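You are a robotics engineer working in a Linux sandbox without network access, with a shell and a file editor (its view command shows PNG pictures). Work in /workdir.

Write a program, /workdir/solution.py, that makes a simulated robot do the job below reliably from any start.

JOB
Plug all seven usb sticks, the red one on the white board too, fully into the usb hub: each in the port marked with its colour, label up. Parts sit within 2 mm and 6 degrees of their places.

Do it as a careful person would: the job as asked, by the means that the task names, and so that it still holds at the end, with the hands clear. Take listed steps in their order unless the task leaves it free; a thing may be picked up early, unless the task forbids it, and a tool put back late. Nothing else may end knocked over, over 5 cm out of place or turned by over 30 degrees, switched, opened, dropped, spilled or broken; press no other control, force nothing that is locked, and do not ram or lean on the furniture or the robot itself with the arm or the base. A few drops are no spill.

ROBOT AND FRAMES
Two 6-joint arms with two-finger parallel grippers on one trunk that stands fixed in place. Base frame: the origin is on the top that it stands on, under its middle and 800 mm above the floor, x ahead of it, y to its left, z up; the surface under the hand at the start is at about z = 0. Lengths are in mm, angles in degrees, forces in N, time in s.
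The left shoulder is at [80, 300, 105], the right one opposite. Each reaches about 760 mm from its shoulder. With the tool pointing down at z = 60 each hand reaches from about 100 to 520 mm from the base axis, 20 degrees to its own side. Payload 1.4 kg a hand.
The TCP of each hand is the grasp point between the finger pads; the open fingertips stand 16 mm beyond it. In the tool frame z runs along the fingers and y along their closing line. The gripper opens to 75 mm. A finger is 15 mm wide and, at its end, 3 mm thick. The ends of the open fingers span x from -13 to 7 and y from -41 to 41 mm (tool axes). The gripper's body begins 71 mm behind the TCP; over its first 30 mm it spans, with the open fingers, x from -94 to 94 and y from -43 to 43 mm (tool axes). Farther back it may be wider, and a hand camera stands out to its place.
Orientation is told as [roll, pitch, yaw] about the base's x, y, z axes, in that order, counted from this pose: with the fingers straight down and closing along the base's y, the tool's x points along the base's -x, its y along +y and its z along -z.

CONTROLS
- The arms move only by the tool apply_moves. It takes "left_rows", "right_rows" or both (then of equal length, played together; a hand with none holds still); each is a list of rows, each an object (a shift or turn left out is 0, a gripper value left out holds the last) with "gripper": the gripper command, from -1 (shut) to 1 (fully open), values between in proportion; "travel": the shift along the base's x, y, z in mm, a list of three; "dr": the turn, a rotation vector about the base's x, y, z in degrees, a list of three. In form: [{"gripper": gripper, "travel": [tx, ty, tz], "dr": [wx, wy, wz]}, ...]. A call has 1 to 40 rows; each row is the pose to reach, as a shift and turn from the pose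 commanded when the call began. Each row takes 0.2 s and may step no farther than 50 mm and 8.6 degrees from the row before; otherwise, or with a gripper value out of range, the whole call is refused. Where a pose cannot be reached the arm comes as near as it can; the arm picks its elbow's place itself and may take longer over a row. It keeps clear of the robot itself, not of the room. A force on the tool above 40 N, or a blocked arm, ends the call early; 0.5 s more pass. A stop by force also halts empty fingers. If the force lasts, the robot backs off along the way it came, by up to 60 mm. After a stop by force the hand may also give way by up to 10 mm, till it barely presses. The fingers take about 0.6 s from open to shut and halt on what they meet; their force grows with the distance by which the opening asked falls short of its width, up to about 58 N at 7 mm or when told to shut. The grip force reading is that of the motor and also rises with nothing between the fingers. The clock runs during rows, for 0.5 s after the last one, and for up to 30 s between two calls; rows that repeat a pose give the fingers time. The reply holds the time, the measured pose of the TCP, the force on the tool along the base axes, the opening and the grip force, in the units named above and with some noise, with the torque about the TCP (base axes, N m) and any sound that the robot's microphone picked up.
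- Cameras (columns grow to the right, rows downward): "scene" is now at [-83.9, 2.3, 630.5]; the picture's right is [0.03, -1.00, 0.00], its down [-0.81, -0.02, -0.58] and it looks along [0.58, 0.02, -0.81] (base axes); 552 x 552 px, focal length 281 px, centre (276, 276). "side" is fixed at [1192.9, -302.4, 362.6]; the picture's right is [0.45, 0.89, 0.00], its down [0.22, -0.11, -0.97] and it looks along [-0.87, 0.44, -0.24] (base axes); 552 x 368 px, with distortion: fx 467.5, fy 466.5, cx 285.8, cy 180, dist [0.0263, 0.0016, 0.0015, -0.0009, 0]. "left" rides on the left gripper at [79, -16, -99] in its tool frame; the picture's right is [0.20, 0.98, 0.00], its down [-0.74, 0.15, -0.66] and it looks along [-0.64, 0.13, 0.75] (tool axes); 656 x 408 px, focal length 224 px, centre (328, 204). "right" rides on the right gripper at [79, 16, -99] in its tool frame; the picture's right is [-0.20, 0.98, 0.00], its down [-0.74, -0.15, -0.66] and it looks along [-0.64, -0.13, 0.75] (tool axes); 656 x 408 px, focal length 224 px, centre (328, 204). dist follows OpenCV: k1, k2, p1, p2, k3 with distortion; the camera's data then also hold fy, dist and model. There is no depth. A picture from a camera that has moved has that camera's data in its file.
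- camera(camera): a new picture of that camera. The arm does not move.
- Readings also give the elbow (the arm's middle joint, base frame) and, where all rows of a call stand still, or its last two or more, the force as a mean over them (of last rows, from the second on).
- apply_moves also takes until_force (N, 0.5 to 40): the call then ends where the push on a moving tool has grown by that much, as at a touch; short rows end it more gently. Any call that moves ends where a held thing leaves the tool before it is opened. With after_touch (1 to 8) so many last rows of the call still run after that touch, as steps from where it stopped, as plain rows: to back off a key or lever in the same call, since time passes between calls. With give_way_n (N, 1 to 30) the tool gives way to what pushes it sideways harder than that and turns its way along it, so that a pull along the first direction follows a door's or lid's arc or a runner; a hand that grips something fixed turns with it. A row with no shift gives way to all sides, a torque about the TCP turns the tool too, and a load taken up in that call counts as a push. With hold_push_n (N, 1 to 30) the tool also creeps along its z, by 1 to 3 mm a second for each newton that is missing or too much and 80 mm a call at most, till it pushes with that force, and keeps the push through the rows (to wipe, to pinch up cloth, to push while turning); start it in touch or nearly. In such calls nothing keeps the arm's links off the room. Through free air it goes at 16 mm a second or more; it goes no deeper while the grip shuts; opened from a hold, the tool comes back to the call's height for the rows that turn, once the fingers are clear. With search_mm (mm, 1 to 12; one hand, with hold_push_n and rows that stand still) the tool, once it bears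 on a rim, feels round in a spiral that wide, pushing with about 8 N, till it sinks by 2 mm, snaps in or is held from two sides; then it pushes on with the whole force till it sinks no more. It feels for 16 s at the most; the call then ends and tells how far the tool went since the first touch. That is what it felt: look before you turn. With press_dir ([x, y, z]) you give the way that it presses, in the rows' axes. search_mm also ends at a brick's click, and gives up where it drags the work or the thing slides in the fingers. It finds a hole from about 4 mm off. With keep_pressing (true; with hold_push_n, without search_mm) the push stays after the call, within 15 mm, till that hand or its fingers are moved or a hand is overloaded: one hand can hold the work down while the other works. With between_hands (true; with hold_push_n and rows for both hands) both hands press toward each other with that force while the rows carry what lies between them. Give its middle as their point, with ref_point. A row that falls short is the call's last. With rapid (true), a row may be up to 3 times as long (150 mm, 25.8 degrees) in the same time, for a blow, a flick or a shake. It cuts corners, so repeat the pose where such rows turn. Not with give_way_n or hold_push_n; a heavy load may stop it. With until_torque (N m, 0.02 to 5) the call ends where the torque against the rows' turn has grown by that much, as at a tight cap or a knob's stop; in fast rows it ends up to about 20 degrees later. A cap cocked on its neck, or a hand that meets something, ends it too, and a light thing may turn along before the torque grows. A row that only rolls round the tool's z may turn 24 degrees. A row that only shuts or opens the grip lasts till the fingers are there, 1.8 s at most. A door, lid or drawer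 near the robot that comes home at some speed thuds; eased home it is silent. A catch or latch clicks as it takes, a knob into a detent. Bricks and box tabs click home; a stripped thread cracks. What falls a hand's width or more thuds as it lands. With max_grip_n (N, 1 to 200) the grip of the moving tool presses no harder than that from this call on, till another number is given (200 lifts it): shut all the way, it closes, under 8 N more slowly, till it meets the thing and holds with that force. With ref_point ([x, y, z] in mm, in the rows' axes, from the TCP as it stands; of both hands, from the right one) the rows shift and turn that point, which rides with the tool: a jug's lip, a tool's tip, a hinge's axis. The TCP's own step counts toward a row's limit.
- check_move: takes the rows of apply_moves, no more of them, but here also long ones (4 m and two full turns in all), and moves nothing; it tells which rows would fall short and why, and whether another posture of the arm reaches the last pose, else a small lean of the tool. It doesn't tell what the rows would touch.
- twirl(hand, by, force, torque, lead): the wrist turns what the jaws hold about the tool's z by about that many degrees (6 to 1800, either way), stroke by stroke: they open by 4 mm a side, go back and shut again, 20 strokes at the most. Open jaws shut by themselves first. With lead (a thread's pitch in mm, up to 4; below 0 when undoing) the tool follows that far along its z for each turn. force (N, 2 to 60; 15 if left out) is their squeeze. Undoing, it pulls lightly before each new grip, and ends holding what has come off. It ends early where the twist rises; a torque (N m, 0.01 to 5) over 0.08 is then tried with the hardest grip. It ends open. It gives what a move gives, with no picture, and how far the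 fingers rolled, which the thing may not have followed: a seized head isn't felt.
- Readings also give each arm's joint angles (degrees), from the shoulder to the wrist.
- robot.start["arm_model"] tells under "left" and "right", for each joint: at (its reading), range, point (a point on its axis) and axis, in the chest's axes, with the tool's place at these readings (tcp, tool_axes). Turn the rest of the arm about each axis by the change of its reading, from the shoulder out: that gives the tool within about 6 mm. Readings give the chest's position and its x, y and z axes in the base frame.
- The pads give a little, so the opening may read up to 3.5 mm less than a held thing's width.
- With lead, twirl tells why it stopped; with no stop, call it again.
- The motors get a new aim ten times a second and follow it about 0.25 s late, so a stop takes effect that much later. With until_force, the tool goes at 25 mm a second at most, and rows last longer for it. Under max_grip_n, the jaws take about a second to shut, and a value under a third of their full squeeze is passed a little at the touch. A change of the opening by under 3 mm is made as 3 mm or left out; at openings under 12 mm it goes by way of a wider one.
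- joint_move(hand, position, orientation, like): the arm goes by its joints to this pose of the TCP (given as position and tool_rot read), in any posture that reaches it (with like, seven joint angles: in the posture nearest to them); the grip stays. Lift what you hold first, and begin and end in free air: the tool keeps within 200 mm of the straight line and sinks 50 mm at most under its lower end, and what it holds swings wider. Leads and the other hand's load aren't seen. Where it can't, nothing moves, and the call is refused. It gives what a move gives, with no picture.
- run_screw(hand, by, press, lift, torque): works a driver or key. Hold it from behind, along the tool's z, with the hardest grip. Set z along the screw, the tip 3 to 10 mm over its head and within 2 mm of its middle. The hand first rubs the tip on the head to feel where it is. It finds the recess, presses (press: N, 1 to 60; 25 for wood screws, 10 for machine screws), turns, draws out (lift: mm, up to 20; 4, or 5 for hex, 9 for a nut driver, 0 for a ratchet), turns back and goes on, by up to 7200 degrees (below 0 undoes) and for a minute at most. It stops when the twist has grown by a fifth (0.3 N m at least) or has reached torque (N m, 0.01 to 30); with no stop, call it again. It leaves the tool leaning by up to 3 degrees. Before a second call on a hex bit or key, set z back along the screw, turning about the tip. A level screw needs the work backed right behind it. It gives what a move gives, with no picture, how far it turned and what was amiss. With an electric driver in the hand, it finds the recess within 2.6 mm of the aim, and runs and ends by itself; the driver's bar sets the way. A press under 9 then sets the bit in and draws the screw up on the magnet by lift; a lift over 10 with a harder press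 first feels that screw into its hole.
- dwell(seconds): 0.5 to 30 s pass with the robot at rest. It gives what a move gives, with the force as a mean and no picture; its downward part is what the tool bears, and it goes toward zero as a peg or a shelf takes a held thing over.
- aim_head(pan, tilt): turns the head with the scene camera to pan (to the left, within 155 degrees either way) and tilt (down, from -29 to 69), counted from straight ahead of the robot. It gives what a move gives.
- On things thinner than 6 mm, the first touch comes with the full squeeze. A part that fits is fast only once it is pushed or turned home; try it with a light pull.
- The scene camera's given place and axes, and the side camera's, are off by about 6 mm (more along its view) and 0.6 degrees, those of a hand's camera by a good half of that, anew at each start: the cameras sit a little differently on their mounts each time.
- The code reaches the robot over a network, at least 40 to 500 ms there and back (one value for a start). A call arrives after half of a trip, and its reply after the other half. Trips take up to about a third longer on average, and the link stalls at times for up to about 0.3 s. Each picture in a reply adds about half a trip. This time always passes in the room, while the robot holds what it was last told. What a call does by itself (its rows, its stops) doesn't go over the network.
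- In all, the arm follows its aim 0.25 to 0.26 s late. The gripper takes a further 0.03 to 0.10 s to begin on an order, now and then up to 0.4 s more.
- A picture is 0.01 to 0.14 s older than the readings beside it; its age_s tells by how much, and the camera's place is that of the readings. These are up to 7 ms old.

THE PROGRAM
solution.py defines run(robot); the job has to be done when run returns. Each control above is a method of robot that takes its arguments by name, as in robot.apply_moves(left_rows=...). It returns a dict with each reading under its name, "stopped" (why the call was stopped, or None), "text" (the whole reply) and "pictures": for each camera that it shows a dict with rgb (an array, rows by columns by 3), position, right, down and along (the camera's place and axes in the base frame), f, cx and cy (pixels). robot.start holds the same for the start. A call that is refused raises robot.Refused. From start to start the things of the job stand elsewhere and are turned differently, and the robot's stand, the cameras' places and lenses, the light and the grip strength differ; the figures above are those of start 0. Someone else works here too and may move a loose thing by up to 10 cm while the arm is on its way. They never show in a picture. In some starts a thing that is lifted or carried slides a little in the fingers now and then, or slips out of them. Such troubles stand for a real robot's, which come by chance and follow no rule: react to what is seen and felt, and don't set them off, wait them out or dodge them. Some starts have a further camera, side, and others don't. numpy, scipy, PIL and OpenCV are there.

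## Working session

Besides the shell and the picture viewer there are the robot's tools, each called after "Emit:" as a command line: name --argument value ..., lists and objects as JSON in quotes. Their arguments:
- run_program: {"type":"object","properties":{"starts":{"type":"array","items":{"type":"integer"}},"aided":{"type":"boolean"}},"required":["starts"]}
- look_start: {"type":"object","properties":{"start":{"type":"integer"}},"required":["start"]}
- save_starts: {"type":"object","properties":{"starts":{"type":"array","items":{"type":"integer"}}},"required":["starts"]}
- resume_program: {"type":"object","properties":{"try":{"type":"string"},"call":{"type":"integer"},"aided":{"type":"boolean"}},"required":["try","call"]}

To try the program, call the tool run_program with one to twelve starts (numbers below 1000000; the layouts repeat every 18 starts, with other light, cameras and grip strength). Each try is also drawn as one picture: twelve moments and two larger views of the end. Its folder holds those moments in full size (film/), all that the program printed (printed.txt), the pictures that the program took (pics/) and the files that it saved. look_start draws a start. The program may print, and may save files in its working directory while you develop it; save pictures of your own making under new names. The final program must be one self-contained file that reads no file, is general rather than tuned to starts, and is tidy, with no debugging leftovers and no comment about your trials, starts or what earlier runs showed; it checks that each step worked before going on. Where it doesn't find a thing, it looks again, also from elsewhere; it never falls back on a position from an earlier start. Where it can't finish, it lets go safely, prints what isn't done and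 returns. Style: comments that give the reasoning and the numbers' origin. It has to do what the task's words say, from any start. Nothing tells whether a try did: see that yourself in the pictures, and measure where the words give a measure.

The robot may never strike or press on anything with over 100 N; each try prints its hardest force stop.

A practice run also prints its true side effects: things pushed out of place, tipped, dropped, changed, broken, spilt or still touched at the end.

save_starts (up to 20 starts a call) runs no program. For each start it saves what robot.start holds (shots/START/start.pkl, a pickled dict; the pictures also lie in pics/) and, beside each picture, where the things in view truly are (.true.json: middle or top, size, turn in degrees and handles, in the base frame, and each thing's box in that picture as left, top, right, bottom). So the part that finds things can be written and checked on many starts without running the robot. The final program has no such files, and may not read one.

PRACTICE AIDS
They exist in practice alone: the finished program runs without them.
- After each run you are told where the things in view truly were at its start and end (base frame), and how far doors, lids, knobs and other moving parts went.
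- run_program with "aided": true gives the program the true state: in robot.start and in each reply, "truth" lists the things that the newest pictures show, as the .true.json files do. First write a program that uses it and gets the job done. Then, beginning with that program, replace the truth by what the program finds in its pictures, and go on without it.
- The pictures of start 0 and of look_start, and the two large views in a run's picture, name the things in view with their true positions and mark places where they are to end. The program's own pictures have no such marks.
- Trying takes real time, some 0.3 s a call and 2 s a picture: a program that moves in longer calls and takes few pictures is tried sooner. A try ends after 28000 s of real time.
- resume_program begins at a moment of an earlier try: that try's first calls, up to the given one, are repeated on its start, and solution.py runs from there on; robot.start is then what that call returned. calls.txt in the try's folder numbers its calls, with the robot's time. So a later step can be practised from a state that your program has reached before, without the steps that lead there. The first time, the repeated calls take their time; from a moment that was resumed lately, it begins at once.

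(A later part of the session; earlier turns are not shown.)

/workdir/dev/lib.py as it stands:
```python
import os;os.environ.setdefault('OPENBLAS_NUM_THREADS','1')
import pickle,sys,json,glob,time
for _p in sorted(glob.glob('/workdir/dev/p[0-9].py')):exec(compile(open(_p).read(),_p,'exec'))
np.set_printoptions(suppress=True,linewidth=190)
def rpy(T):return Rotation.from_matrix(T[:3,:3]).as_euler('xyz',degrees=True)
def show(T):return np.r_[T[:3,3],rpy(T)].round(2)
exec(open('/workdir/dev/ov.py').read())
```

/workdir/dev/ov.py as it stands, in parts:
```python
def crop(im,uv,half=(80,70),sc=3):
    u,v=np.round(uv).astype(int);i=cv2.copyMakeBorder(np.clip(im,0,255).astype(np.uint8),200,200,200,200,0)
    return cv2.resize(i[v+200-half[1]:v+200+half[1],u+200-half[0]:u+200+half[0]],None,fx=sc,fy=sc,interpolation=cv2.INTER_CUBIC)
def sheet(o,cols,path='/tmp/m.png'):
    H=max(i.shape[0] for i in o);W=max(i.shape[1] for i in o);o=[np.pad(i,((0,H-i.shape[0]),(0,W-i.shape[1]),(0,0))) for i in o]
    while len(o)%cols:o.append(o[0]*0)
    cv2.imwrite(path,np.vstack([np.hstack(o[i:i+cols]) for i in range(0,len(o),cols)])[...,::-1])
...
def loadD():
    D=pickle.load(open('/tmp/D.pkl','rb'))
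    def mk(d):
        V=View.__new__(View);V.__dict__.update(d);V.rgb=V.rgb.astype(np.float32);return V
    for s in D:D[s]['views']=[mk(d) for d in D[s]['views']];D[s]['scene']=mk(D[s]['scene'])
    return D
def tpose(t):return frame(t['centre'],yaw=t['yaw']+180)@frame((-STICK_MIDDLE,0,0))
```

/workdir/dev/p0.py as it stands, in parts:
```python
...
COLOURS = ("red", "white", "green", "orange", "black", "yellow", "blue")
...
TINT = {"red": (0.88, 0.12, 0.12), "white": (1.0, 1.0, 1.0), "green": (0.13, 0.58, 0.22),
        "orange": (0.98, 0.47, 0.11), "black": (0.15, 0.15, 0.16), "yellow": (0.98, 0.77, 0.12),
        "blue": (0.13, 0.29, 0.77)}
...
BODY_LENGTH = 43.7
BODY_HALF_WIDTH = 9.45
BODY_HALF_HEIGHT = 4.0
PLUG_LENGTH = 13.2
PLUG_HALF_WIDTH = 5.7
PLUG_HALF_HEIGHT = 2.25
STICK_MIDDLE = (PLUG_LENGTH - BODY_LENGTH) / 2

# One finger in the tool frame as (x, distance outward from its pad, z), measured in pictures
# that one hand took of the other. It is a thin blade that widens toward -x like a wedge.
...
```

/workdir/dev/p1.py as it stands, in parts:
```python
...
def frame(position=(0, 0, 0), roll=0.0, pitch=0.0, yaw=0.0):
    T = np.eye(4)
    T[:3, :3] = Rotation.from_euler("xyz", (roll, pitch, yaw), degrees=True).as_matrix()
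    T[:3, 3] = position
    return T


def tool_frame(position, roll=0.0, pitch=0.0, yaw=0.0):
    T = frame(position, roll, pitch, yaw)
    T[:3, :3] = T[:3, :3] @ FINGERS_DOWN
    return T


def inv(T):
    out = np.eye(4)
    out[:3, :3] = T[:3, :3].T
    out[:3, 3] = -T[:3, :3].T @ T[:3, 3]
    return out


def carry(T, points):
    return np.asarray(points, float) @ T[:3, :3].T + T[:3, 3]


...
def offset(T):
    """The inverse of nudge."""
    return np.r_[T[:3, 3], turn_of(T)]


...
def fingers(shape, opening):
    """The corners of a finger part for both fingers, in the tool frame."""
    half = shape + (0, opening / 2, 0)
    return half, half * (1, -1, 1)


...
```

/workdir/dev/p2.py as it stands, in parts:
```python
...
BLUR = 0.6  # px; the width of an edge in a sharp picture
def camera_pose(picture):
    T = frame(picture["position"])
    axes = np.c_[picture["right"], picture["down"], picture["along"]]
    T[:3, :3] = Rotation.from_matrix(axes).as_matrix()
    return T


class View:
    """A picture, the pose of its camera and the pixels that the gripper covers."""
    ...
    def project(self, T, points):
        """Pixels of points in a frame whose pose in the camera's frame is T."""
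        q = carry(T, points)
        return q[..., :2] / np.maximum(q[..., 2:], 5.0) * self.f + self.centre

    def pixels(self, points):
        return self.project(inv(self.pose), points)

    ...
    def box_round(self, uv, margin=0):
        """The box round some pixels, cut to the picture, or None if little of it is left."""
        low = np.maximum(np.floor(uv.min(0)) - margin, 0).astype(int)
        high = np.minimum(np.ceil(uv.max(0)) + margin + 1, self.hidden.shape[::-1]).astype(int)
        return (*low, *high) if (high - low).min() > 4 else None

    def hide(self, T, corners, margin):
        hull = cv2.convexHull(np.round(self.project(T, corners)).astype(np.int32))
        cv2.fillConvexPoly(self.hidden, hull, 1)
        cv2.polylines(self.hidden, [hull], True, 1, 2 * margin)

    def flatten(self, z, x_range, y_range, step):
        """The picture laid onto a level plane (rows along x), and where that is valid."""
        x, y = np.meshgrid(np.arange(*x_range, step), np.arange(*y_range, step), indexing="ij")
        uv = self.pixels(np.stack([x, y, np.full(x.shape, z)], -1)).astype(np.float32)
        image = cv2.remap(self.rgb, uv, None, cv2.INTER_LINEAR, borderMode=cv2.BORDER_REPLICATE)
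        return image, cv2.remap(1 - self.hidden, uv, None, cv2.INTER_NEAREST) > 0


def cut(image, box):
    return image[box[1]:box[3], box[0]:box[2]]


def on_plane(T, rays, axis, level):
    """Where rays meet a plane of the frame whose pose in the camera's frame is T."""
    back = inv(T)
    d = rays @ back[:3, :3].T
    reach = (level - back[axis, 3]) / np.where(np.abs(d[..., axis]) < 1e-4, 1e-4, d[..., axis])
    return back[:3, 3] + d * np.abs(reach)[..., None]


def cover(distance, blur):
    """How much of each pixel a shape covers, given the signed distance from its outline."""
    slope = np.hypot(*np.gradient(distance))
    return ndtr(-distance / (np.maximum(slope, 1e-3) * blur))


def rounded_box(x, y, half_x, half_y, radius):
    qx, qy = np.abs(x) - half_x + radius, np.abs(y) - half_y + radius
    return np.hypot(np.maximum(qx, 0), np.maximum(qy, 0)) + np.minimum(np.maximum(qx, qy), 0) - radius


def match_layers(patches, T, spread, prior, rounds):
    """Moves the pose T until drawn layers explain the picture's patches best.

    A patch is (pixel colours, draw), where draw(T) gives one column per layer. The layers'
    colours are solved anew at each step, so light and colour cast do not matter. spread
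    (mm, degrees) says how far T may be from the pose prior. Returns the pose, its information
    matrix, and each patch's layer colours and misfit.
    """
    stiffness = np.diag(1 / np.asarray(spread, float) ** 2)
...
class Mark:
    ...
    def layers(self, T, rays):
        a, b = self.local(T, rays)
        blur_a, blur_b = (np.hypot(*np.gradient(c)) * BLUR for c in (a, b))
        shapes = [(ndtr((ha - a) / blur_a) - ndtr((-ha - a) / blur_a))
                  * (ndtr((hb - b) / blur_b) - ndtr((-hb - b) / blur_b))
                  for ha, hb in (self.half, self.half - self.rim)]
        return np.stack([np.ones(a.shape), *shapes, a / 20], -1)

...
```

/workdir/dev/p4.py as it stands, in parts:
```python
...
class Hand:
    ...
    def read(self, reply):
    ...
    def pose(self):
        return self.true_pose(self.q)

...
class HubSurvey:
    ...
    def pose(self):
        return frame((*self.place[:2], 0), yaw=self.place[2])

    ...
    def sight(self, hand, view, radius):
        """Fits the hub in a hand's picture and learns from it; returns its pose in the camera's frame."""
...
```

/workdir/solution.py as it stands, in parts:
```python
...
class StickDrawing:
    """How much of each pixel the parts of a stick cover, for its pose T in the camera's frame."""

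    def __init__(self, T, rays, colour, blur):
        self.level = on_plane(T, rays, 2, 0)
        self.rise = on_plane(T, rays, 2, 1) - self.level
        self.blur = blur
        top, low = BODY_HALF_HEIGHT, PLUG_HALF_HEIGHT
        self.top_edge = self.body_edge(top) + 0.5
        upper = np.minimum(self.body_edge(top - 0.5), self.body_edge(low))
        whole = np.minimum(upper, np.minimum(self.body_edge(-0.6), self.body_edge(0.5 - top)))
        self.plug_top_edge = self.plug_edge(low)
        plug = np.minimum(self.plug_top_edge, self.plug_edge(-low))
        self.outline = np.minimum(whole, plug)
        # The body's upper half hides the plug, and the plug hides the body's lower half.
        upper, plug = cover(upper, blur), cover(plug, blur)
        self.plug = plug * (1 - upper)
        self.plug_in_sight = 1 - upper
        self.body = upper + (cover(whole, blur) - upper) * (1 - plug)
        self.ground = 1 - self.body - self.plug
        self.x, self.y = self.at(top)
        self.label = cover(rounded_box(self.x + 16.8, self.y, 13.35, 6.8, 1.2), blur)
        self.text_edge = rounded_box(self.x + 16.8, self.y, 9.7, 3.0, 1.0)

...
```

View /tmp/m.png

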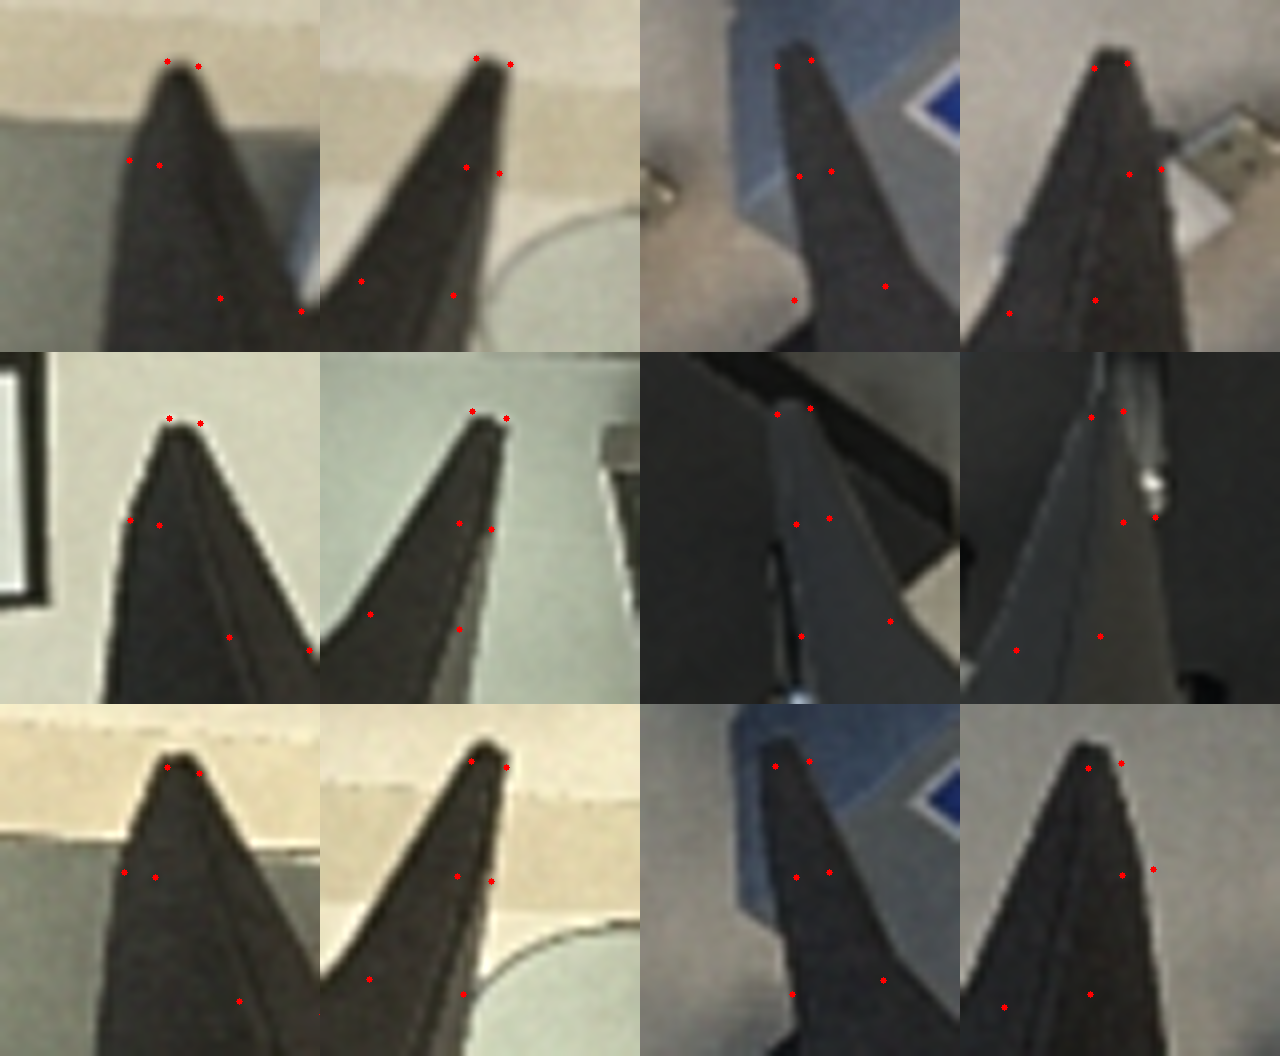

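```bash
cd /workdir; cat > /tmp/a3.py <<'E'
exec(open('/workdir/dev/lib.py').read())
F=[]
for s in(20,29,41,50,67,76):
    L=pickle.load(open(f'/workdir/runs/016_start{s}/log.pkl','rb'))
    for side in('left','right'):
        ims=[];A=[];b=[];Rs=[];ops=[]
        for n,k,o in L:
            if 'left_position' in o:last=o
            if n.startswith('camera') and k['camera']==side:
                p=o['pictures'][side];T=tool_frame(last[side+'_position'],*last[side+'_tool_rot']);C=camera_pose(p)
                A.append(np.c_[T[:3,:3],np.eye(3)]);b.append(C[:3,3]-T[:3,3]);Rs.append(inv(T)@C)
                if n.endswith(':cal'):ims.append(p['rgb'].astype(np.float32));ops.append(last[side+'_grip_width'])
        x,res,*_=np.linalg.lstsq(np.vstack(A),np.concatenate(b),rcond=None)
        print(s,side,round(p['f'],1),p['cx'],'in tool',x[:3].round(1),'base',x[3:].round(1),'rms',np.sqrt(res/len(b)/3).round(2),np.mean([rpy(R) for R in Rs],0).round(2),np.std([rpy(R) for R in Rs],0).round(2),np.mean(ops).round(2),np.std(ops).round(2))
        R=Rs[0].copy();R[:3,3]=x[:3]
        F.append((s,side,np.mean(ims,0),p['f'],R,np.mean(ops)))
pickle.dump(F,open('/tmp/F.pkl','wb'))
E
python3 /tmp/a3.py
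```

```text
20 left 224.2 328.0 in tool [ 79.1 -16.5 -99.6] base [0.1 1.2 1.5] rms [0.28] [-41.07  -0.03  78.22] [0.06 0.06 0.07] 74.9 0.0
20 right 224.2 328.0 in tool [ 79.   16.4 -98.8] base [ 1.7 -0.3  0.6] rms [0.32] [-41.07  -0.08 101.62] [0.05 0.05 0.04] 74.9 0.0
29 left 224.2 328.0 in tool [ 79.  -16.4 -99.6] base [-0.3  0.7  0.8] rms [0.22] [-41.02  -0.04  78.27] [0.05 0.03 0.03] 75.1 0.0
29 right 224.2 328.0 in tool [ 79.2  16.4 -99.1] base [0.9 0.6 0.4] rms [0.19] [-41.    -0.02 101.68] [0.05 0.04 0.06] 75.1 0.0
41 left 224.2 328.0 in tool [ 78.9 -16.3 -99.8] base [-0.6  0.7  0.7] rms [0.26] [-41.05   0.08  78.29] [0.06 0.04 0.04] 75.1 0.0
41 right 224.2 328.0 in tool [ 79.   16.3 -99.6] base [ 0.8  0.8 -0.2] rms [0.21] [-41.09   0.02 101.67] [0.05 0.07 0.03] 75.1 0.0
50 left 224.2 328.0 in tool [ 78.8 -16.4 -99.7] base [ 0.7 -0.4  1. ] rms [0.13] [-41.    -0.01  78.28] [0.04 0.03 0.03] 75.0 0.0
50 right 224.2 328.0 in tool [ 79.   16.3 -99.5] base [-0.4 -1.1  0. ] rms [0.16] [-41.     0.01 101.7 ] [0.03 0.06 0.05] 75.0 0.0
67 left 224.2 328.0 in tool [ 79.1 -16.5 -99.6] base [ 1.1 -0.5  1.5] rms [0.2] [-41.02   0.    78.38] [0.05 0.05 0.04] 75.0 0.0
67 right 224.2 328.0 in tool [ 78.   16.3 -98.8] base [-0.7 -1.7 -0.2] rms [0.2] [-41.04  -0.02 101.8 ] [0.04 0.04 0.05] 75.0 0.0
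76 left 224.2 328.0 in tool [ 78.4 -16.1 -98.7] base [-0.3  0.9  1.2] rms [0.27] [-41.05  -0.03  78.36] [0.04 0.05 0.07] 75.1 0.0
76 right 224.2 328.0 in tool [ 78.8  16.4 -99.5] base [1.2 0.4 0.1] rms [0.24] [-41.05   0.04 101.77] [0.04 0.06 0.05] 75.1 0.0
```

```bash
cd /workdir; cat > /tmp/a4.py <<'E'
exec(open('/workdir/dev/lib.py').read())
F=pickle.load(open('/tmp/F.pkl','rb'))
def blade(g):
    zt,xb,xf,zf,t0,t1,xb1,xf1,tf,tf1=g
    return np.array([(xb,0,zt),(xb,t0,zt),(xf,0,zf),(xf,tf,zf),(xb1,0,-10),(xb1,t1,-10),(xf1,0,-10),(xf1,tf1,-10)],float)
def hull_d(uv,u,v):
    h=uv[cv2.convexHull(uv.astype(np.float32),returnPoints=False)[:,0]];e=np.roll(h,-1,0)-h;n=e[:,::-1]*(1,-1)/np.linalg.norm(e,axis=1,keepdims=True)
    return (u[...,None]*n[:,0]+v[...,None]*n[:,1]-(h*n).sum(1)).max(-1)
g0=np.array([15,7,-3,15,2.5,5.2,8,-25,2.5,3.])
P=[]
for s,side,im,f,R,op in F:
    for k in(0,1):
        q=carry(inv(R),fingers(blade(g0),op)[k]);uv=q[:,:2]/q[:,2:]*f+(327.5,203.5);c=np.round(uv[2]).astype(int)
        u,v=np.meshgrid(np.arange(c[0]-28,c[0]+28),np.arange(c[1]-12,c[1]+24));m=hull_d(uv,u,v)<9
        P.append((u[m],v[m],im.mean(2)[v[m],u[m]],c))
def res(x,out=None):
    g=x[:10];r=[]
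    for i,(s,side,im,f,R,op) in enumerate(F):
        e=x[10+4*i:14+4*i]
        for k in(0,1):
            u,v,I,c=P[2*i+k];q=carry(inv(R),fingers(blade(g),op)[k]+e[:3]);uv=q[:,:2]/q[:,2:]*f+(327.5,203.5)
            a=ndtr(-hull_d(uv,u,v)/e[3]);U,Vv=(u-c[0])/20,(v-c[1])/20
            A=np.stack([a,a*U,a*Vv,*((1-a)*t for t in(1,U,Vv,U*U,U*Vv,Vv*Vv))],1);rr=I-A@np.linalg.lstsq(A,I,rcond=None)[0];r.append(rr/30)
            if out is not None:out.append((uv,rr.std()))
        r.append(e[:3]/2.5)
    return np.concatenate(r+[(g-g0)/np.array([1,.5,4,1,.5,1,1,4,1,1])])
x=np.r_[g0,np.tile((0,0,0,2.),12)]
for it in range(1):
    x=least_squares(res,x,loss='soft_l1',f_scale=.5,max_nfev=25).x
print(x[:10].round(2));print(x[10:].reshape(-1,4).round(2).T)
o=[];out=[];res(x,out);print([round(a[1],1) for a in out])
for j in range(0,24,2):
    j+=(j//2)%2;c=P[j][3]+(0,10);im=crop(F[j//2][2],c,(20,22),6)
    for p in out[j][0]:cv2.circle(im,tuple(np.round((p-c+(20,22)+.5)*6).astype(int)),2,(255,0,0),-1)
    o.append(im)
sheet(o,6)
E
time python3 /tmp/a4.py
```

```text
[ 22.83   7.14  -3.49  22.72   2.48   8.87   6.6  -33.72   2.5    3.19]
[[ -3.78   1.69   0.26  -0.09  -3.81  -1.67   2.87   2.81   0.31  -1.77  -2.72   1.67]
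 [ -2.3   -0.59   1.04   2.02   0.06   0.68   2.62  -0.55   1.41   1.55  -2.75  -1.4 ]
 [-10.43  -9.94  -3.85  -6.7   -6.15  -5.57  -8.85  -8.2  -11.86 -10.77 -12.96 -10.85]
 [  0.76   0.57   0.41   0.46   0.58   0.82   0.47   0.38   0.41   0.69   0.97   0.9 ]]
[np.float64(7.4), np.float64(5.4), np.float64(6.0), np.float64(5.3), np.float64(8.0), np.float64(7.7), np.float64(6.6), np.float64(5.9), np.float64(9.2), np.float64(8.6), np.float64(8.4), np.float64(8.1), np.float64(10.0), np.float64(9.8), np.float64(6.5), np.float64(5.0), np.float64(10.3), np.float64(10.8), np.float64(15.1), np.float64(6.1), np.float64(8.9), np.float64(13.6), np.float64(5.7), np.float64(6.0)]
real	0m14.446s
user	0m13.937s
sys	0m0.228s
```

View /tmp/m.png

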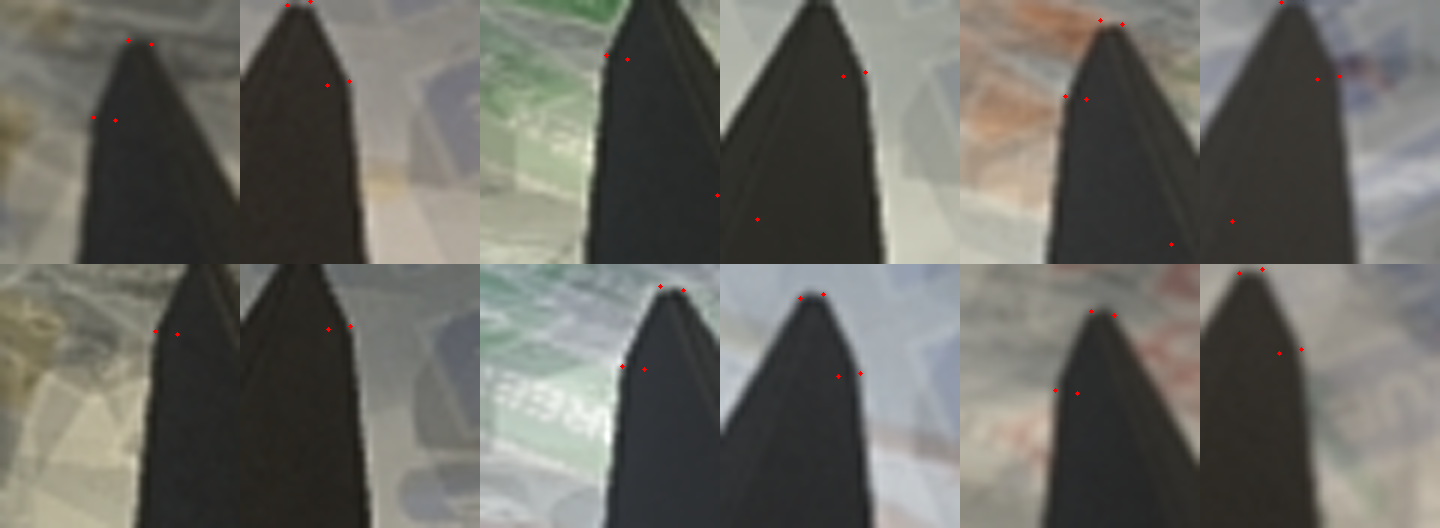

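```bash
cd /workdir; cat > /tmp/a5.py <<'E'
exec(open('/workdir/dev/lib.py').read())
F=pickle.load(open('/tmp/F.pkl','rb'));D=loadD()
def blade(g):
    zt,xb,xf,dzf,t0,t1,xb1,xf1,tf,tf1,gap=g
    return np.array([(xb,0,zt),(xb,t0,zt),(xf,0,zt+dzf),(xf,tf,zt+dzf),(xb1,0,zt-26),(xb1,t1,zt-26),(xf1,0,zt-26),(xf1,tf1,zt-26)],float)+(0,gap,0)
def hull_d(uv,u,v):
    h=uv[cv2.convexHull(uv.astype(np.float32),returnPoints=False)[:,0]];e=np.roll(h,-1,0)-h;n=e[:,::-1]*(1,-1)/np.linalg.norm(e,axis=1,keepdims=True)
    return (u[...,None]*n[:,0]+v[...,None]*n[:,1]-(h*n).sum(1)).max(-1)
g0=np.array([14,7,-3.5,0,2.5,7.5,6.6,-27.5,2.5,3.,0])
E=np.array([[-3.78,1.69,.26,-.09,-3.81,-1.67,2.87,2.81,.31,-1.77,-2.72,1.67],[-2.3,-.59,1.04,2.02,.06,.68,2.62,-.55,1.41,1.55,-2.75,-1.4],np.array([-10.43,-9.94,-3.85,-6.7,-6.15,-5.57,-8.85,-8.2,-11.86,-10.77,-12.96,-10.85])+8.8,[.76,.57,.41,.46,.58,.82,.47,.38,.41,.69,.97,.9]]).T
x=np.r_[g0,E.ravel()];n=len(g0)
def proj(x,i,op,k):
    q=carry(inv(F[i][4]),fingers(blade(x[:n]),op)[k]+x[n+4*i:n+3+4*i]);return q[:,:2]/q[:,2:]*F[i][3]+(327.5,203.5)
def one(x,p):
    i,op,k,u,v,I,c=p;a=ndtr(-hull_d(proj(x,i,op,k),u,v)/x[n+4*i+3]);U,Vv=(u-c[0])/20,(v-c[1])/20
    A=np.stack([a,a*U,a*Vv,*((1-a)*t for t in(1,U,Vv,U*U,U*Vv,Vv*Vv))],1);return I-A@np.linalg.lstsq(A,I,rcond=None)[0]
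for it in range(2):
    P=[]
    for i,(s,side,im,f,R,op) in enumerate(F):
        for im,op in [(im,op)]+[(V.rgb,V.opening) for V in D[s]['views'] if V.side==side and V.tag=='survey' and 10<V.opening<50]:
            for k in(0,1):
                uv=proj(x,i,op,k);c=np.round(uv[2]).astype(int)
                u,v=np.meshgrid(np.arange(c[0]-28,c[0]+28),np.arange(c[1]-12,c[1]+24));m=np.abs(hull_d(uv,u,v))<5
                I=im.mean(2)[v[m],u[m]];p=(i,op,k,u[m],v[m],I/I.std(),c)
                if one(x,p).std()<(.45 if it==0 else .25):P.append(p)
    def res(x):return np.concatenate([one(x,p)*2 for p in P]+[x[n:].reshape(-1,4)[:,:3].ravel()/2.5,(x[:n]-g0)/np.array([5,3,4,1,.5,1,3,4,1,1,1])])
    x=least_squares(res,x,loss='soft_l1',f_scale=.5,max_nfev=15).x
    print(len(P),x[:n].round(2));print(x[n:].reshape(-1,4).round(2).T)
print(np.median([one(x,p).std() for p in P]))
E
time python3 /tmp/a5.py
```

```text
54 [ 12.6    7.72  -3.03   2.18   2.13   8.46   5.54 -29.9    2.5   17.65   0.19]
[[-3.86  1.59  0.21 -0.1  -3.77 -1.76  2.86  2.75  0.23 -0.83 -2.48  1.76]
 [-2.3  -0.62  1.1   2.    0.21  0.69  2.75 -0.64  1.44  2.17 -2.71 -1.47]
 [-1.36 -0.81  5.13  2.51  3.04  3.28  0.32  0.89 -2.66 -2.86 -2.79 -1.56]
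 [ 0.81  0.58  0.43  0.49  0.59  0.83  0.45  0.39  0.42  0.88  1.47  0.96]]
27 [ 13.72   7.25  -3.56   0.91   2.33   8.38   5.72 -28.7    2.5   24.02   0.06]
[[-3.73  1.73  0.47  0.16 -4.43 -1.43  3.06  2.92  0.63 -5.72  0.94  1.88]
 [-2.27 -0.67  1.02  2.08  0.61  0.8   2.78 -0.62  1.29 -1.47  1.01 -1.48]
 [-1.91 -1.31  4.32  1.51  3.38  2.29 -0.58  0.22 -3.61  4.45  1.02 -2.31]
 [ 0.8   0.56  0.41  0.49  0.55  0.86  0.43  0.37  0.43  0.66  1.47  0.98]]
0.17003650218588648
real	0m16.288s
user	0m15.368s
sys	0m0.731s
```

```bash
cd /workdir; mkdir -p dev/old; cp dev/p*.py dev/old/; python3 - <<'E'
import re
s=open('dev/p0.py').read()
i=s.index('# One finger in the tool frame')
s=s[:i]+'''# One finger in the tool frame as (x, distance outward from its pad, z), measured in the hands'
# own pictures. It is a thin blade that widens toward -x like a wedge.
TIP = np.array([2.0, 0.0, 14.3])
BLADE = np.array([(7, 0, 14.3), (7, 2.3, 14.3), (-3.5, 0, 14.3), (-3.5, 2.4, 14.3),
                  (6, 0, -12), (6, 8.2, -12), (-28.5, 0, -12), (-28.5, 3, -12)])
SHANK = np.array([*BLADE[4:], (10, 23, -55), (10, 23, -78), (10, 0, -78), (-50, 0, -38), (-50, 12, -50),
                  (-75, 0, -78)])
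'''
open('dev/p0.py','w').write(s)
s=open('dev/p2.py').read()
s=s.replace('''def match_layers(''','''def high_pass(image, mask, sigma):
    """The image less its local mean over the mask: shading and soft shadows drop out."""
    weight = mask.astype(np.float32)[..., None]
    sums = cv2.GaussianBlur(np.dstack([image * weight, weight]), (0, 0), sigma)
    return (image - sums[..., :-1] / (sums[..., -1:] + 1e-6)) * weight


def contrast(image, mask, sigma):
    """Local colour ratios, which are the same in light and in shade."""
    return high_pass(np.log(np.asarray(image, np.float32) + 15), mask, sigma)


def likeness(image, mask, template, window):
    """How like the template each place of the image is: 1 for the same, 0 for unrelated.

    Unlike a correlation, this also asks for the right strength of contrast.
    """
    product = cv2.matchTemplate(image, template, cv2.TM_CCORR)
    energies = cv2.matchTemplate(np.dstack([(image ** 2).sum(-1), mask.astype(np.float32)]),
                                 np.dstack([window.astype(np.float32), (template ** 2).sum(-1)]), cv2.TM_CCORR)
    return 2 * product / np.maximum(energies, 0.9 * (template ** 2).sum())


def match_layers(''',1)
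open('dev/p2.py','w').write(s)
E
cat > dev/p3.py <<'E'


# ---------------------------------------------------------------------------- the sticks

def arc(x, y, half_x, half_y, first, last):
    angles = np.radians(np.linspace(first, last, 9))
    return np.c_[x + half_x * np.cos(angles), y + half_y * np.sin(angles)]


# The pen strokes of the white stick's label, in the stick's frame. That stick has the table's
# colour, so its lettering is most of what there is to see.
LETTERS = (arc(-9.9, 0, 1.9, 2.3, -130, 130), arc(-14.6, 0, 1.9, 2.3, 0, 360),
           np.r_[[(-18.3, 2.3), (-18.3, -2.3)], arc(-19.6, -1.0, 1.4, 1.3, 270, 90), [(-18.3, 0.3)]],
           np.array([(-22.2, -2.3), (-23.9, 0.3), (-23.9, 2.3), (-23.9, 0.3), (-25.6, -2.3)]))
STROKES = np.concatenate([np.stack([line[:-1], line[1:]], 1) for line in LETTERS])


def stick_corners(margin=0.0):
    return np.array([(x, y, z) for x in (-BODY_LENGTH - margin, PLUG_LENGTH + margin)
                     for y in (-BODY_HALF_WIDTH - margin, BODY_HALF_WIDTH + margin)
                     for z in (-BODY_HALF_HEIGHT, BODY_HALF_HEIGHT)])


def stick_at(middle, yaw):
    return frame(middle, yaw=yaw) @ frame((-STICK_MIDDLE, 0, 0))


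def middle_of(S):
    return carry(S, (STICK_MIDDLE, 0, 0))


class StickDrawing:
    """How much of each pixel the parts of a stick cover, for its pose T in the camera's frame."""

    def __init__(self, T, rays, colour, blur):
        self.level = on_plane(T, rays, 2, 0)
        self.rise = on_plane(T, rays, 2, 1) - self.level
        self.colour, self.blur = colour, blur
        top, low = BODY_HALF_HEIGHT, PLUG_HALF_HEIGHT
        upper = np.minimum(self.body_edge(top - 0.5), self.body_edge(low))
        whole = np.minimum(upper, np.minimum(self.body_edge(-0.6), self.body_edge(0.5 - top)))
        plug_top = self.plug_edge(low)
        plug = np.minimum(plug_top, self.plug_edge(-low))
        self.outline = np.minimum(whole, plug)
        # The body's upper half hides the plug, and the plug hides the body's lower half.
        upper, plug = cover(upper, blur), cover(plug, blur)
        self.plug, self.plug_top = plug * (1 - upper), cover(plug_top, blur) * (1 - upper)
        self.body = upper + (cover(whole, blur) - upper) * (1 - plug)
        self.ground = 1 - self.body - self.plug
        self.top = cover(self.body_edge(top) + 0.5, blur)
        x, y = self.at(low)
        self.windows = self.spot(x - 7.37, np.abs(y) - 3.0, 0.76, 0.93) * (1 - upper)
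        self.x, self.y = x, y = self.at(top)
        self.hole = self.spot(x + 39.0, y - 3.05, 1.0, 1.0)
        self.unknown = np.zeros(x.shape, bool)
        if colour == "red":
            self.label = cover(rounded_box(x + 7.0, y + 3.0, 6.5, 6.0, 1.0), blur)
            self.text = np.zeros(x.shape)
        else:
            self.label = cover(rounded_box(x + 16.8, y, 13.35, 6.8, 1.2), blur)
            if colour == "white":
                self.text = self.lettering()
            else:
                self.text = 0.35 * self.spot(x + 16.8, y, 9.7, 2.6)
                self.unknown = rounded_box(x + 16.8, y, 11.5, 4.8, 2.0) < 0

    def at(self, z):
        return np.moveaxis((self.level + self.rise * z)[..., :2], -1, 0)

    def body_edge(self, z):
        x, y = self.at(z)
        half = BODY_LENGTH / 2
        return rounded_box(x + half, y, half, BODY_HALF_WIDTH, np.where(x < -half, 7.2, 2.8))

    def plug_edge(self, z):
        x, y = self.at(z)
        return rounded_box(x - PLUG_LENGTH / 2, y, PLUG_LENGTH / 2, PLUG_HALF_WIDTH, 0.3)

    def smear(self):
        """The picture's blur in mm along and across the stick."""
        return [self.blur * np.median(np.hypot(*np.gradient(c[::2, ::2]))) / 2 for c in self.at(0)]

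    def spot(self, x, y, half_x, half_y):
        """A rectangle that may be smaller than the blur."""
        along, across = self.smear()
        return band(x, half_x, along) * band(y, half_y, across)

    def lettering(self):
        smear = np.mean(self.smear())
        near = rounded_box(self.x + 16.8, self.y, 9.5, 2.7, 0) < 3 * smear
        points = np.c_[self.x[near], self.y[near]][:, None] - STROKES[:, 0]
        way = STROKES[:, 1] - STROKES[:, 0]
        share = np.clip((points * way).sum(-1) / (way ** 2).sum(-1), 0, 1)
        ink = np.zeros(near.shape)
        ink[near] = band(np.linalg.norm(points - share[..., None] * way, axis=-1).min(1), 0.42, smear)
        # From afar the strokes merge into a grey bar.
        merged = np.clip(smear - 0.8, 0, 1)
        return (1 - merged) * ink + merged * 0.35 * self.spot(self.x + 16.8, self.y, 9.2, 2.7)

    def layers(self):
        """The stick's parts, with shading that changes round its sides and on the ground by them."""
        u, v = (self.x - STICK_MIDDLE) / 30, self.y / 15
        sides = self.body - self.top
        shadow = self.ground * np.exp(-np.maximum(self.outline, 0) / 2)
        return np.stack([self.top, self.top * u, self.label, self.text, self.hole, self.plug, self.plug_top,
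                         self.windows, *(part * k for part in (sides, shadow) for k in (1, u, v))], -1)

    def painted(self, ground=0.9):
        """The stick in its usual colours, on a grey of the given brightness (a label's is 1)."""
        tint = np.array(TINT[self.colour])
        paper = np.array((1, 0.95, 0.7)) if self.colour == "red" else np.ones(3)
        shadow = 0.25 * np.exp(-np.maximum(self.outline, 0) / 3)
        greys = (0.65 * self.plug - 0.5 * self.windows - 0.7 * self.text + ground * self.ground * (1 - shadow))
        image = greys[..., None] + self.label[..., None] * (paper - tint)
        image += (0.75 * self.body + 0.25 * self.top - 0.7 * self.hole)[..., None] * tint
        return 170 * np.maximum(image, 0)


def spot_sticks(view, colour, z, x_range, y_range, step, blind=()):
    """The likeliest poses of a stick with its middle at height z, for a closer check.

    The picture is laid onto the plane of the stick's top, where only the heading is open.
    """
    image, valid = view.flatten(z + BODY_HALF_HEIGHT, x_range, y_range, step, blind)
    half = int(34 / step)
    if min(valid.shape) <= 2 * half or not valid.any():
        return []
    image = contrast(image, valid, 7 / step)
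    grid = np.arange(-half, half + 1) * step / 1000
    rays = np.stack([*np.meshgrid(grid, grid, indexing="ij"), -np.ones((len(grid),) * 2)], -1)
    yaws, scores = np.arange(0, 360, 15), []
    for yaw in yaws:
        drawing = StickDrawing(stick_at((0, 0, -1000), yaw), rays, colour, 1.5 / step)
        window = drawing.outline < 5
        template = contrast(drawing.painted(), np.ones(window.shape), 7 / step) * window[..., None]
        scores.append(likeness(image, valid, template, window))
    scores, best = np.max(scores, 0), yaws[np.argmax(scores, 0)]
    rows, columns = np.nonzero((scores == cv2.dilate(scores, np.ones((half, half)))) & (scores > 0.25))
    peaks = sorted(zip(rows, columns), key=lambda at: -scores[at])[:4]
    return [stick_at((x_range[0] + (i + half) * step, y_range[0] + (j + half) * step, z), best[i, j]) for i, j in peaks]


def match_stick(view, T, colour, radius, ground=0.9):
    """The best likeness of a drawn stick within radius pixels of T, and the pose there."""
    box = view.box_round(view.project(T, stick_corners(9)))
    if box is None or T[2, 3] < 40:
        return 0.0, T
    drawing = StickDrawing(T, view.rays(box), colour, 0.9)
    window, sigma = drawing.outline < 4, min(5 * view.f / T[2, 3], 6)
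    template = contrast(drawing.painted(ground), np.ones(window.shape), sigma) * window[..., None]
    wide = np.array(box) + (0, 0, 2 * radius, 2 * radius)
    image, valid = (cut(cv2.copyMakeBorder(a, *[radius] * 4, cv2.BORDER_CONSTANT), wide)
                    for a in (view.rgb, 1 - view.hidden))
    scores = likeness(contrast(cv2.GaussianBlur(image, (0, 0), 0.6), valid, sigma), valid, template, window)
    _, score, _, at = cv2.minMaxLoc(scores)
    return score, frame((*((np.array(at) - radius) / view.f * T[2, 3]), 0)) @ T


def fit_stick(view, T, colour, spread, prior=None):
    """Fits a stick whose pose T is good to about two pixels, first in a blurred picture.

    Returns the pose in the camera's frame, its information matrix and the misfit, or None if
    too little of the stick is in sight.
    """
    prior = T if prior is None else prior
    for blur in (1.6, 0.9, BLUR):
        box = view.box_round(view.project(T, stick_corners(6)))
        if box is None:
            return None
        rays = view.rays(box)
        drawing = StickDrawing(T, rays, colour, blur)
        mask = (drawing.outline < 1.5 + blur) & ~drawing.unknown
        seen = mask & (cut(view.hidden, box) == 0)
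        if seen.sum() < max(60, 0.4 * mask.sum()):
            return None
        image = cv2.GaussianBlur(view.rgb, (0, 0), np.sqrt(blur ** 2 - BLUR ** 2) + 0.01)
        patch = (high_pass(cut(image, box), seen, 2 + blur)[seen],
                 lambda P: high_pass(StickDrawing(P, rays, colour, blur).layers(), seen, 2 + blur)[seen])
        T, information, [(_, misfit)] = match_layers([patch], T, spread, prior, 4)
    return T, information, misfit
E
python3 - <<'E'
s=open('/workdir/dev/p2.py').read()
s=s.replace('''def rounded_box(''','''def band(x, half, blur):
    return ndtr((half - x) / blur) - ndtr((-half - x) / blur)


def rounded_box(''',1)
s=s.replace('''        shapes = [(ndtr((ha - a) / blur_a) - ndtr((-ha - a) / blur_a))
                  * (ndtr((hb - b) / blur_b) - ndtr((-hb - b) / blur_b))
                  for ha, hb in (self.half, self.half - self.rim)]
''','''        shapes = [band(a, ha, blur_a) * band(b, hb, blur_b) for ha, hb in (self.half, self.half - self.rim)]
''')
i=s.index('    def flatten(');j=s.index('def cut(')
s=s[:i]+'''    def flatten(self, z, x_range, y_range, step, blind=()):
        """The picture laid onto a level plane (rows along x), and where that is valid.

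        blind holds the corners of things that are to be left out.
        """
        x, y = np.meshgrid(np.arange(*x_range, step), np.arange(*y_range, step), indexing="ij")
        uv = self.pixels(np.stack([x, y, np.full(x.shape, z)], -1)).astype(np.float32)
        valid = 1 - self.hidden
        for corners in blind:
            cv2.fillConvexPoly(valid, outline_of(self.pixels(corners)), 0)
        image = cv2.remap(self.rgb, uv, None, cv2.INTER_LINEAR, borderMode=cv2.BORDER_REPLICATE)
        return image, cv2.remap(valid, uv, None, cv2.INTER_NEAREST) > 0


def outline_of(uv):
    return cv2.convexHull(np.round(uv).astype(np.int32))


'''+s[j:]
s=s.replace('hull = cv2.convexHull(np.round(self.project(T, corners)).astype(np.int32))','hull = outline_of(self.project(T, corners))')
open('/workdir/dev/p2.py','w').write(s)
E
cat > /tmp/b1.py <<'E'
exec(open('/workdir/dev/lib.py').read())
D=loadD()
def refine(V,S,c,radius):
    M=frame((STICK_MIDDLE,0,0))
    return max((match_stick(V,inv(V.pose)@S@M@frame(yaw=y)@inv(M),c,radius) for y in(-8,0,8,172,180,188)),key=lambda r:r[0])
res=[]
for s in D:
    for V in D[s]['views']:
        if not V.tag.startswith('hover'):continue
        t=min(V.truth,key=lambda t:np.linalg.norm(np.array(t['centre'])-V.tool[:3,3])) if V.truth else None
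        if t is None or np.linalg.norm((np.array(t['centre'])-V.tool[:3,3])[:2])>60:continue
        S=tpose(t);t0=time.time()
        r=[refine(V,S,c,25) for c in COLOURS];k=np.argmax([a[0] for a in r]);c=COLOURS[k];t1=time.time()
        f=fit_stick(V,r[k][1],c,np.array((8,8,8,1,1,8)))
        sc=sorted([a[0] for a in r])
        if f is None:print(s,V.tag,c,'none');continue
        e=offset(inv(S)@V.pose@f[0]);sd=np.sqrt(np.diag(np.linalg.inv(f[1]+np.diag([0,0,0,1,1,0]))))
        print(s,V.tag,V.side[0],'%6s'%c,int(V.tool[2,3]),'%.2f %.2f'%(sc[-1],sc[-2]),'mis %.2f'%f[2],e.round(1),sd[[0,1,2,5]].round(2),'%.1f %.1f'%(t1-t0,time.time()-t1))
        res.append((s,V.tag,c,V.__dict__,f[0]))
pickle.dump([r for r in res if r[3]['tool'][2,3]<60],open('/tmp/R.pkl','wb'))
E
python3 /tmp/b1.py | awk 'NR%2==0 || /white|red/' | head -70
```

```text
20 hover0 l    red 96 0.64 0.52 mis 0.57 [-14.7  -8.6  -3.    3.3  -0.9  -0.9] [0.07 0.37 0.26 0.62] 0.7 0.6
20 hover0 l    red 49 0.73 0.65 mis 0.54 [-13.5  -7.8  -2.4   1.5  -1.   -0.2] [0.08 0.29 0.12 0.75] 0.6 0.5
20 hover1 l  white 89 0.55 0.28 mis 0.60 [ 0.3  6.5  4.  -1.  -0.8 -1.6] [0.39 0.06 0.69 0.17] 0.5 0.6
20 hover1 l  white 38 0.30 0.26 mis 0.95 [-35.7   9.5  -1.2   0.6   0.3 174. ] [1.02 0.35 1.04 0.64] 0.6 0.7
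20 hover6 l   blue 35 0.89 0.76 mis 0.27 [ 1.  -9.7 -1.8  0.4 -0.  -1. ] [0.5  0.07 0.39 0.15] 0.5 0.4
29 hover0 l    red 92 0.72 0.57 mis 0.63 [-2.  -1.8 -6.7  0.4 -0.4  0.1] [0.07 0.29 0.3  0.53] 0.6 0.5
29 hover0 l    red 48 0.78 0.62 mis 0.58 [-1.9 -1.8 -6.4  0.4 -0.6  0.4] [0.06 0.26 0.18 0.57] 0.7 0.6
29 hover1 r  white 91 0.58 0.23 mis 0.66 [ 1.8  4.3  3.6  0.8 -1.4 -0.8] [0.36 0.08 0.67 0.16] 0.5 0.6
29 hover1 r  white 38 0.51 0.32 mis 0.77 [-0.7  3.9 -1.5  2.4  1.2 -0.2] [0.34 0.07 0.48 0.14] 0.7 0.7
29 hover2 r  green 39 0.88 0.82 mis 0.40 [ 1.2  1.6 -0.9 -0.9 -1.1 -0.3] [0.35 0.08 0.45 0.13] 0.6 0.5
29 hover3 r orange 41 0.87 0.82 mis 0.51 [ 3.6  1.7 -1.3 -0.5 -0.6  0.2] [0.37 0.09 0.54 0.14] 0.6 0.5
29 hover4 l  black 39 0.83 0.71 mis 0.38 [-2.4  3.   0.4  0.1 -1.8  0.3] [0.37 0.08 0.47 0.12] 0.6 0.5
29 hover5 r yellow 41 0.81 0.79 mis 0.55 [-0.4  7.  -2.4  1.3 -0.2  0.1] [0.48 0.12 0.7  0.19] 0.6 0.5
29 hover6 r   blue 39 0.92 0.80 mis 0.23 [ 1.5 -2.9 -0.4  0.5  0.1 -0.1] [0.33 0.07 0.29 0.12] 0.5 0.4
41 hover0 l    red 55 0.40 0.38 mis 0.81 [ -24.6    2.4  -12.    -1.1   -0.4 -177.4] [0.16 0.78 0.46 1.03] 0.8 0.7
41 hover1 l  white 92 0.56 0.23 mis 0.75 [15.4 -0.9 -1.2 -0.5  0.4  3.2] [0.24 0.05 0.51 0.15] 0.5 0.6
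41 hover1 l  white 40 0.43 0.25 mis 0.86 [13.7 -1.4 -4.9  0.1  0.4  3.5] [0.34 0.05 0.53 0.18] 0.6 0.8
41 hover2 l  green 126 0.75 0.70 mis 0.20 [ 9.8 10.5 -0.5  0.1 -0.2  3. ] [0.42 0.08 0.68 0.15] 0.5 0.4
41 hover3 r orange 43 0.40 0.38 mis 0.58 [ -19.4  -16.1   -2.8   -1.4    0.1 -176.8] [0.46 0.11 0.69 0.25] 0.9 0.7
41 hover4 l  green 116 0.71 0.66 mis 0.21 [10.4 11.4  0.3 -0.  -0.4  3.1] [0.4  0.07 0.62 0.15] 0.5 0.4
41 hover6 r orange 101 0.45 0.44 mis 0.53 [ -23.1  -16.3   -2.4   -0.3    0.  -177.1] [0.16 0.4  0.84 0.44] 0.8 0.8
50 hover1 r  white 88 0.44 0.26 mis 0.78 [10.  -2.   3.   0.7 -1.6 -1.7] [0.27 0.06 0.54 0.12] 0.6 0.7
50 hover1 r  white 38 0.32 0.18 mis 0.90 [ 8.5 -1.6 -0.7  2.4  0.  -1.7] [0.32 0.06 0.5  0.15] 0.6 0.8
50 hover2 r  green 88 0.74 0.67 mis 0.27 [-9.6  2.9 -7.3  0.8 -0.8 -0.7] [0.35 0.07 0.52 0.13] 0.5 0.5
50 hover3 r orange 91 0.82 0.77 mis 0.43 [ 4.8 -3.   1.  -0.  -0.5 -1.4] [0.36 0.08 0.74 0.16] 0.5 0.5
50 hover4 l  black 88 0.88 0.76 mis 0.36 [ 1.   3.8 -0.9 -0.3 -2.3 -1.3] [0.39 0.1  0.69 0.14] 0.5 0.5
50 hover6 r   blue 92 0.82 0.67 mis 0.31 [-8.8 -2.2 -4.5  0.4  0.  -1.3] [0.37 0.09 0.53 0.16] 0.5 0.4
67 hover2 r  green 83 0.90 0.81 mis 0.21 [ -2.  -11.6  -6.7  -0.7  -0.1  -0.6] [0.44 0.12 0.55 0.15] 0.5 0.4
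67 hover3 r orange 83 0.86 0.84 mis 0.27 [-6.1  0.3 -5.8 -0.1 -0.3 -0.4] [0.56 0.13 0.73 0.2 ] 0.4 0.4
67 hover4 r  black 84 0.89 0.78 mis 0.31 [ 1.5 -2.5  5.7  0.4 -2.  -0.5] [0.4  0.09 0.64 0.13] 0.5 0.5
67 hover5 r yellow 84 0.83 0.79 mis 0.44 [ 7.1 -0.9 -1.1  0.9 -0.2 -1. ] [0.46 0.11 0.88 0.21] 0.5 0.5
67 hover6 r   blue 83 0.87 0.72 mis 0.37 [-3.6  0.8  4.9  0.5 -0.9 -0.2] [0.56 0.14 0.87 0.19] 0.5 0.5
76 hover0 l    red 94 0.71 0.57 mis 0.57 [ 2.4 -3.9 -9.4  4.1 -0.8  0.1] [0.1  0.36 0.25 0.59] 0.8 0.6
76 hover0 l    red 49 0.80 0.70 mis 0.52 [ 1.6 -4.  -9.   2.3 -0.9  0.7] [0.09 0.39 0.16 0.75] 0.6 0.5
76 hover1 r  white 82 0.74 0.26 mis 0.50 [-1.6 -7.7  1.   0.1  0.4 -1. ] [0.63 0.15 0.73 0.2 ] 0.5 0.6
76 hover1 r  white 40 0.69 0.24 mis 0.60 [-0.4 -7.4 -2.4  0.8 -0.4 -0.6] [0.67 0.15 0.6  0.2 ] 0.6 0.7
76 hover2 r  green 90 0.84 0.75 mis 0.28 [ 3.  -8.3 -4.6 -0.4 -0.8 -0.7] [0.53 0.14 0.69 0.2 ] 0.5 0.4
76 hover3 r orange 90 0.79 0.76 mis 0.36 [ 3.6 -6.4 -3.1 -0.1 -0.7 -0.5] [0.65 0.17 0.86 0.27] 0.5 0.4
76 hover4 r  black 88 0.83 0.76 mis 0.28 [ 3.6 -6.1 -4.3 -1.  -0.9  0.3] [0.51 0.11 0.65 0.18] 0.5 0.5
76 hover5 r yellow 104 0.73 0.70 mis 0.39 [ 2.4 -4.8 -2.6 -0.2 -0.9  0. ] [0.66 0.16 0.98 0.25] 0.5 0.4
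76 hover6 r yellow 155 0.74 0.70 mis 0.38 [ 2.6 -5.7 -1.7 -0.  -0.4 -0.1] [0.7  0.22 1.42 0.35] 0.5 0.4
```

```bash
cd /workdir; cat > /tmp/b2.py <<'E'
exec(open('/workdir/dev/lib.py').read())
R=pickle.load(open('/tmp/R.pkl','rb'));o=[]
for s,tag,c,d,T in R:
    if c not in('white','red') or (c=='red' and s not in(29,76)):continue
    V=View.__new__(View);V.__dict__.update(d)
    x,y=np.meshgrid(np.arange(18,-48,-.125),np.arange(-14,14,.125))
    uv=V.project(T,np.stack([x,y,0*x+4],-1)).astype(np.float32);im=cv2.remap(V.rgb,uv,None,cv2.INTER_CUBIC)
    im=np.clip(im*230/np.percentile(im,95),0,255).astype(np.uint8)
    P=lambda p:np.round((np.array(p)*(-1,1)+(18,14))*8).astype(np.int32)
    if c=='white':
        for l in LETTERS:cv2.polylines(im,[P(l)],False,(255,0,0),1)
        cv2.rectangle(im,tuple(P((-3.45,-6.8))),tuple(P((-30.15,6.8))),(255,0,0),1)
    else:cv2.rectangle(im,tuple(P((-.5,-9))),tuple(P((-13.5,3))),(0,0,255),1)
    cv2.rectangle(im,tuple(P((-.5,-8.95))),tuple(P((-43.2,8.95))),(0,200,0),1);cv2.circle(im,tuple(P((-39,3.05))),12,(0,0,255),1)
    cv2.putText(im,str(s),(2,20),0,.6,(255,0,255),2);o.append(im)
sheet(o,2)
E
python3 /tmp/b2.py
```

```text
(no output)
```

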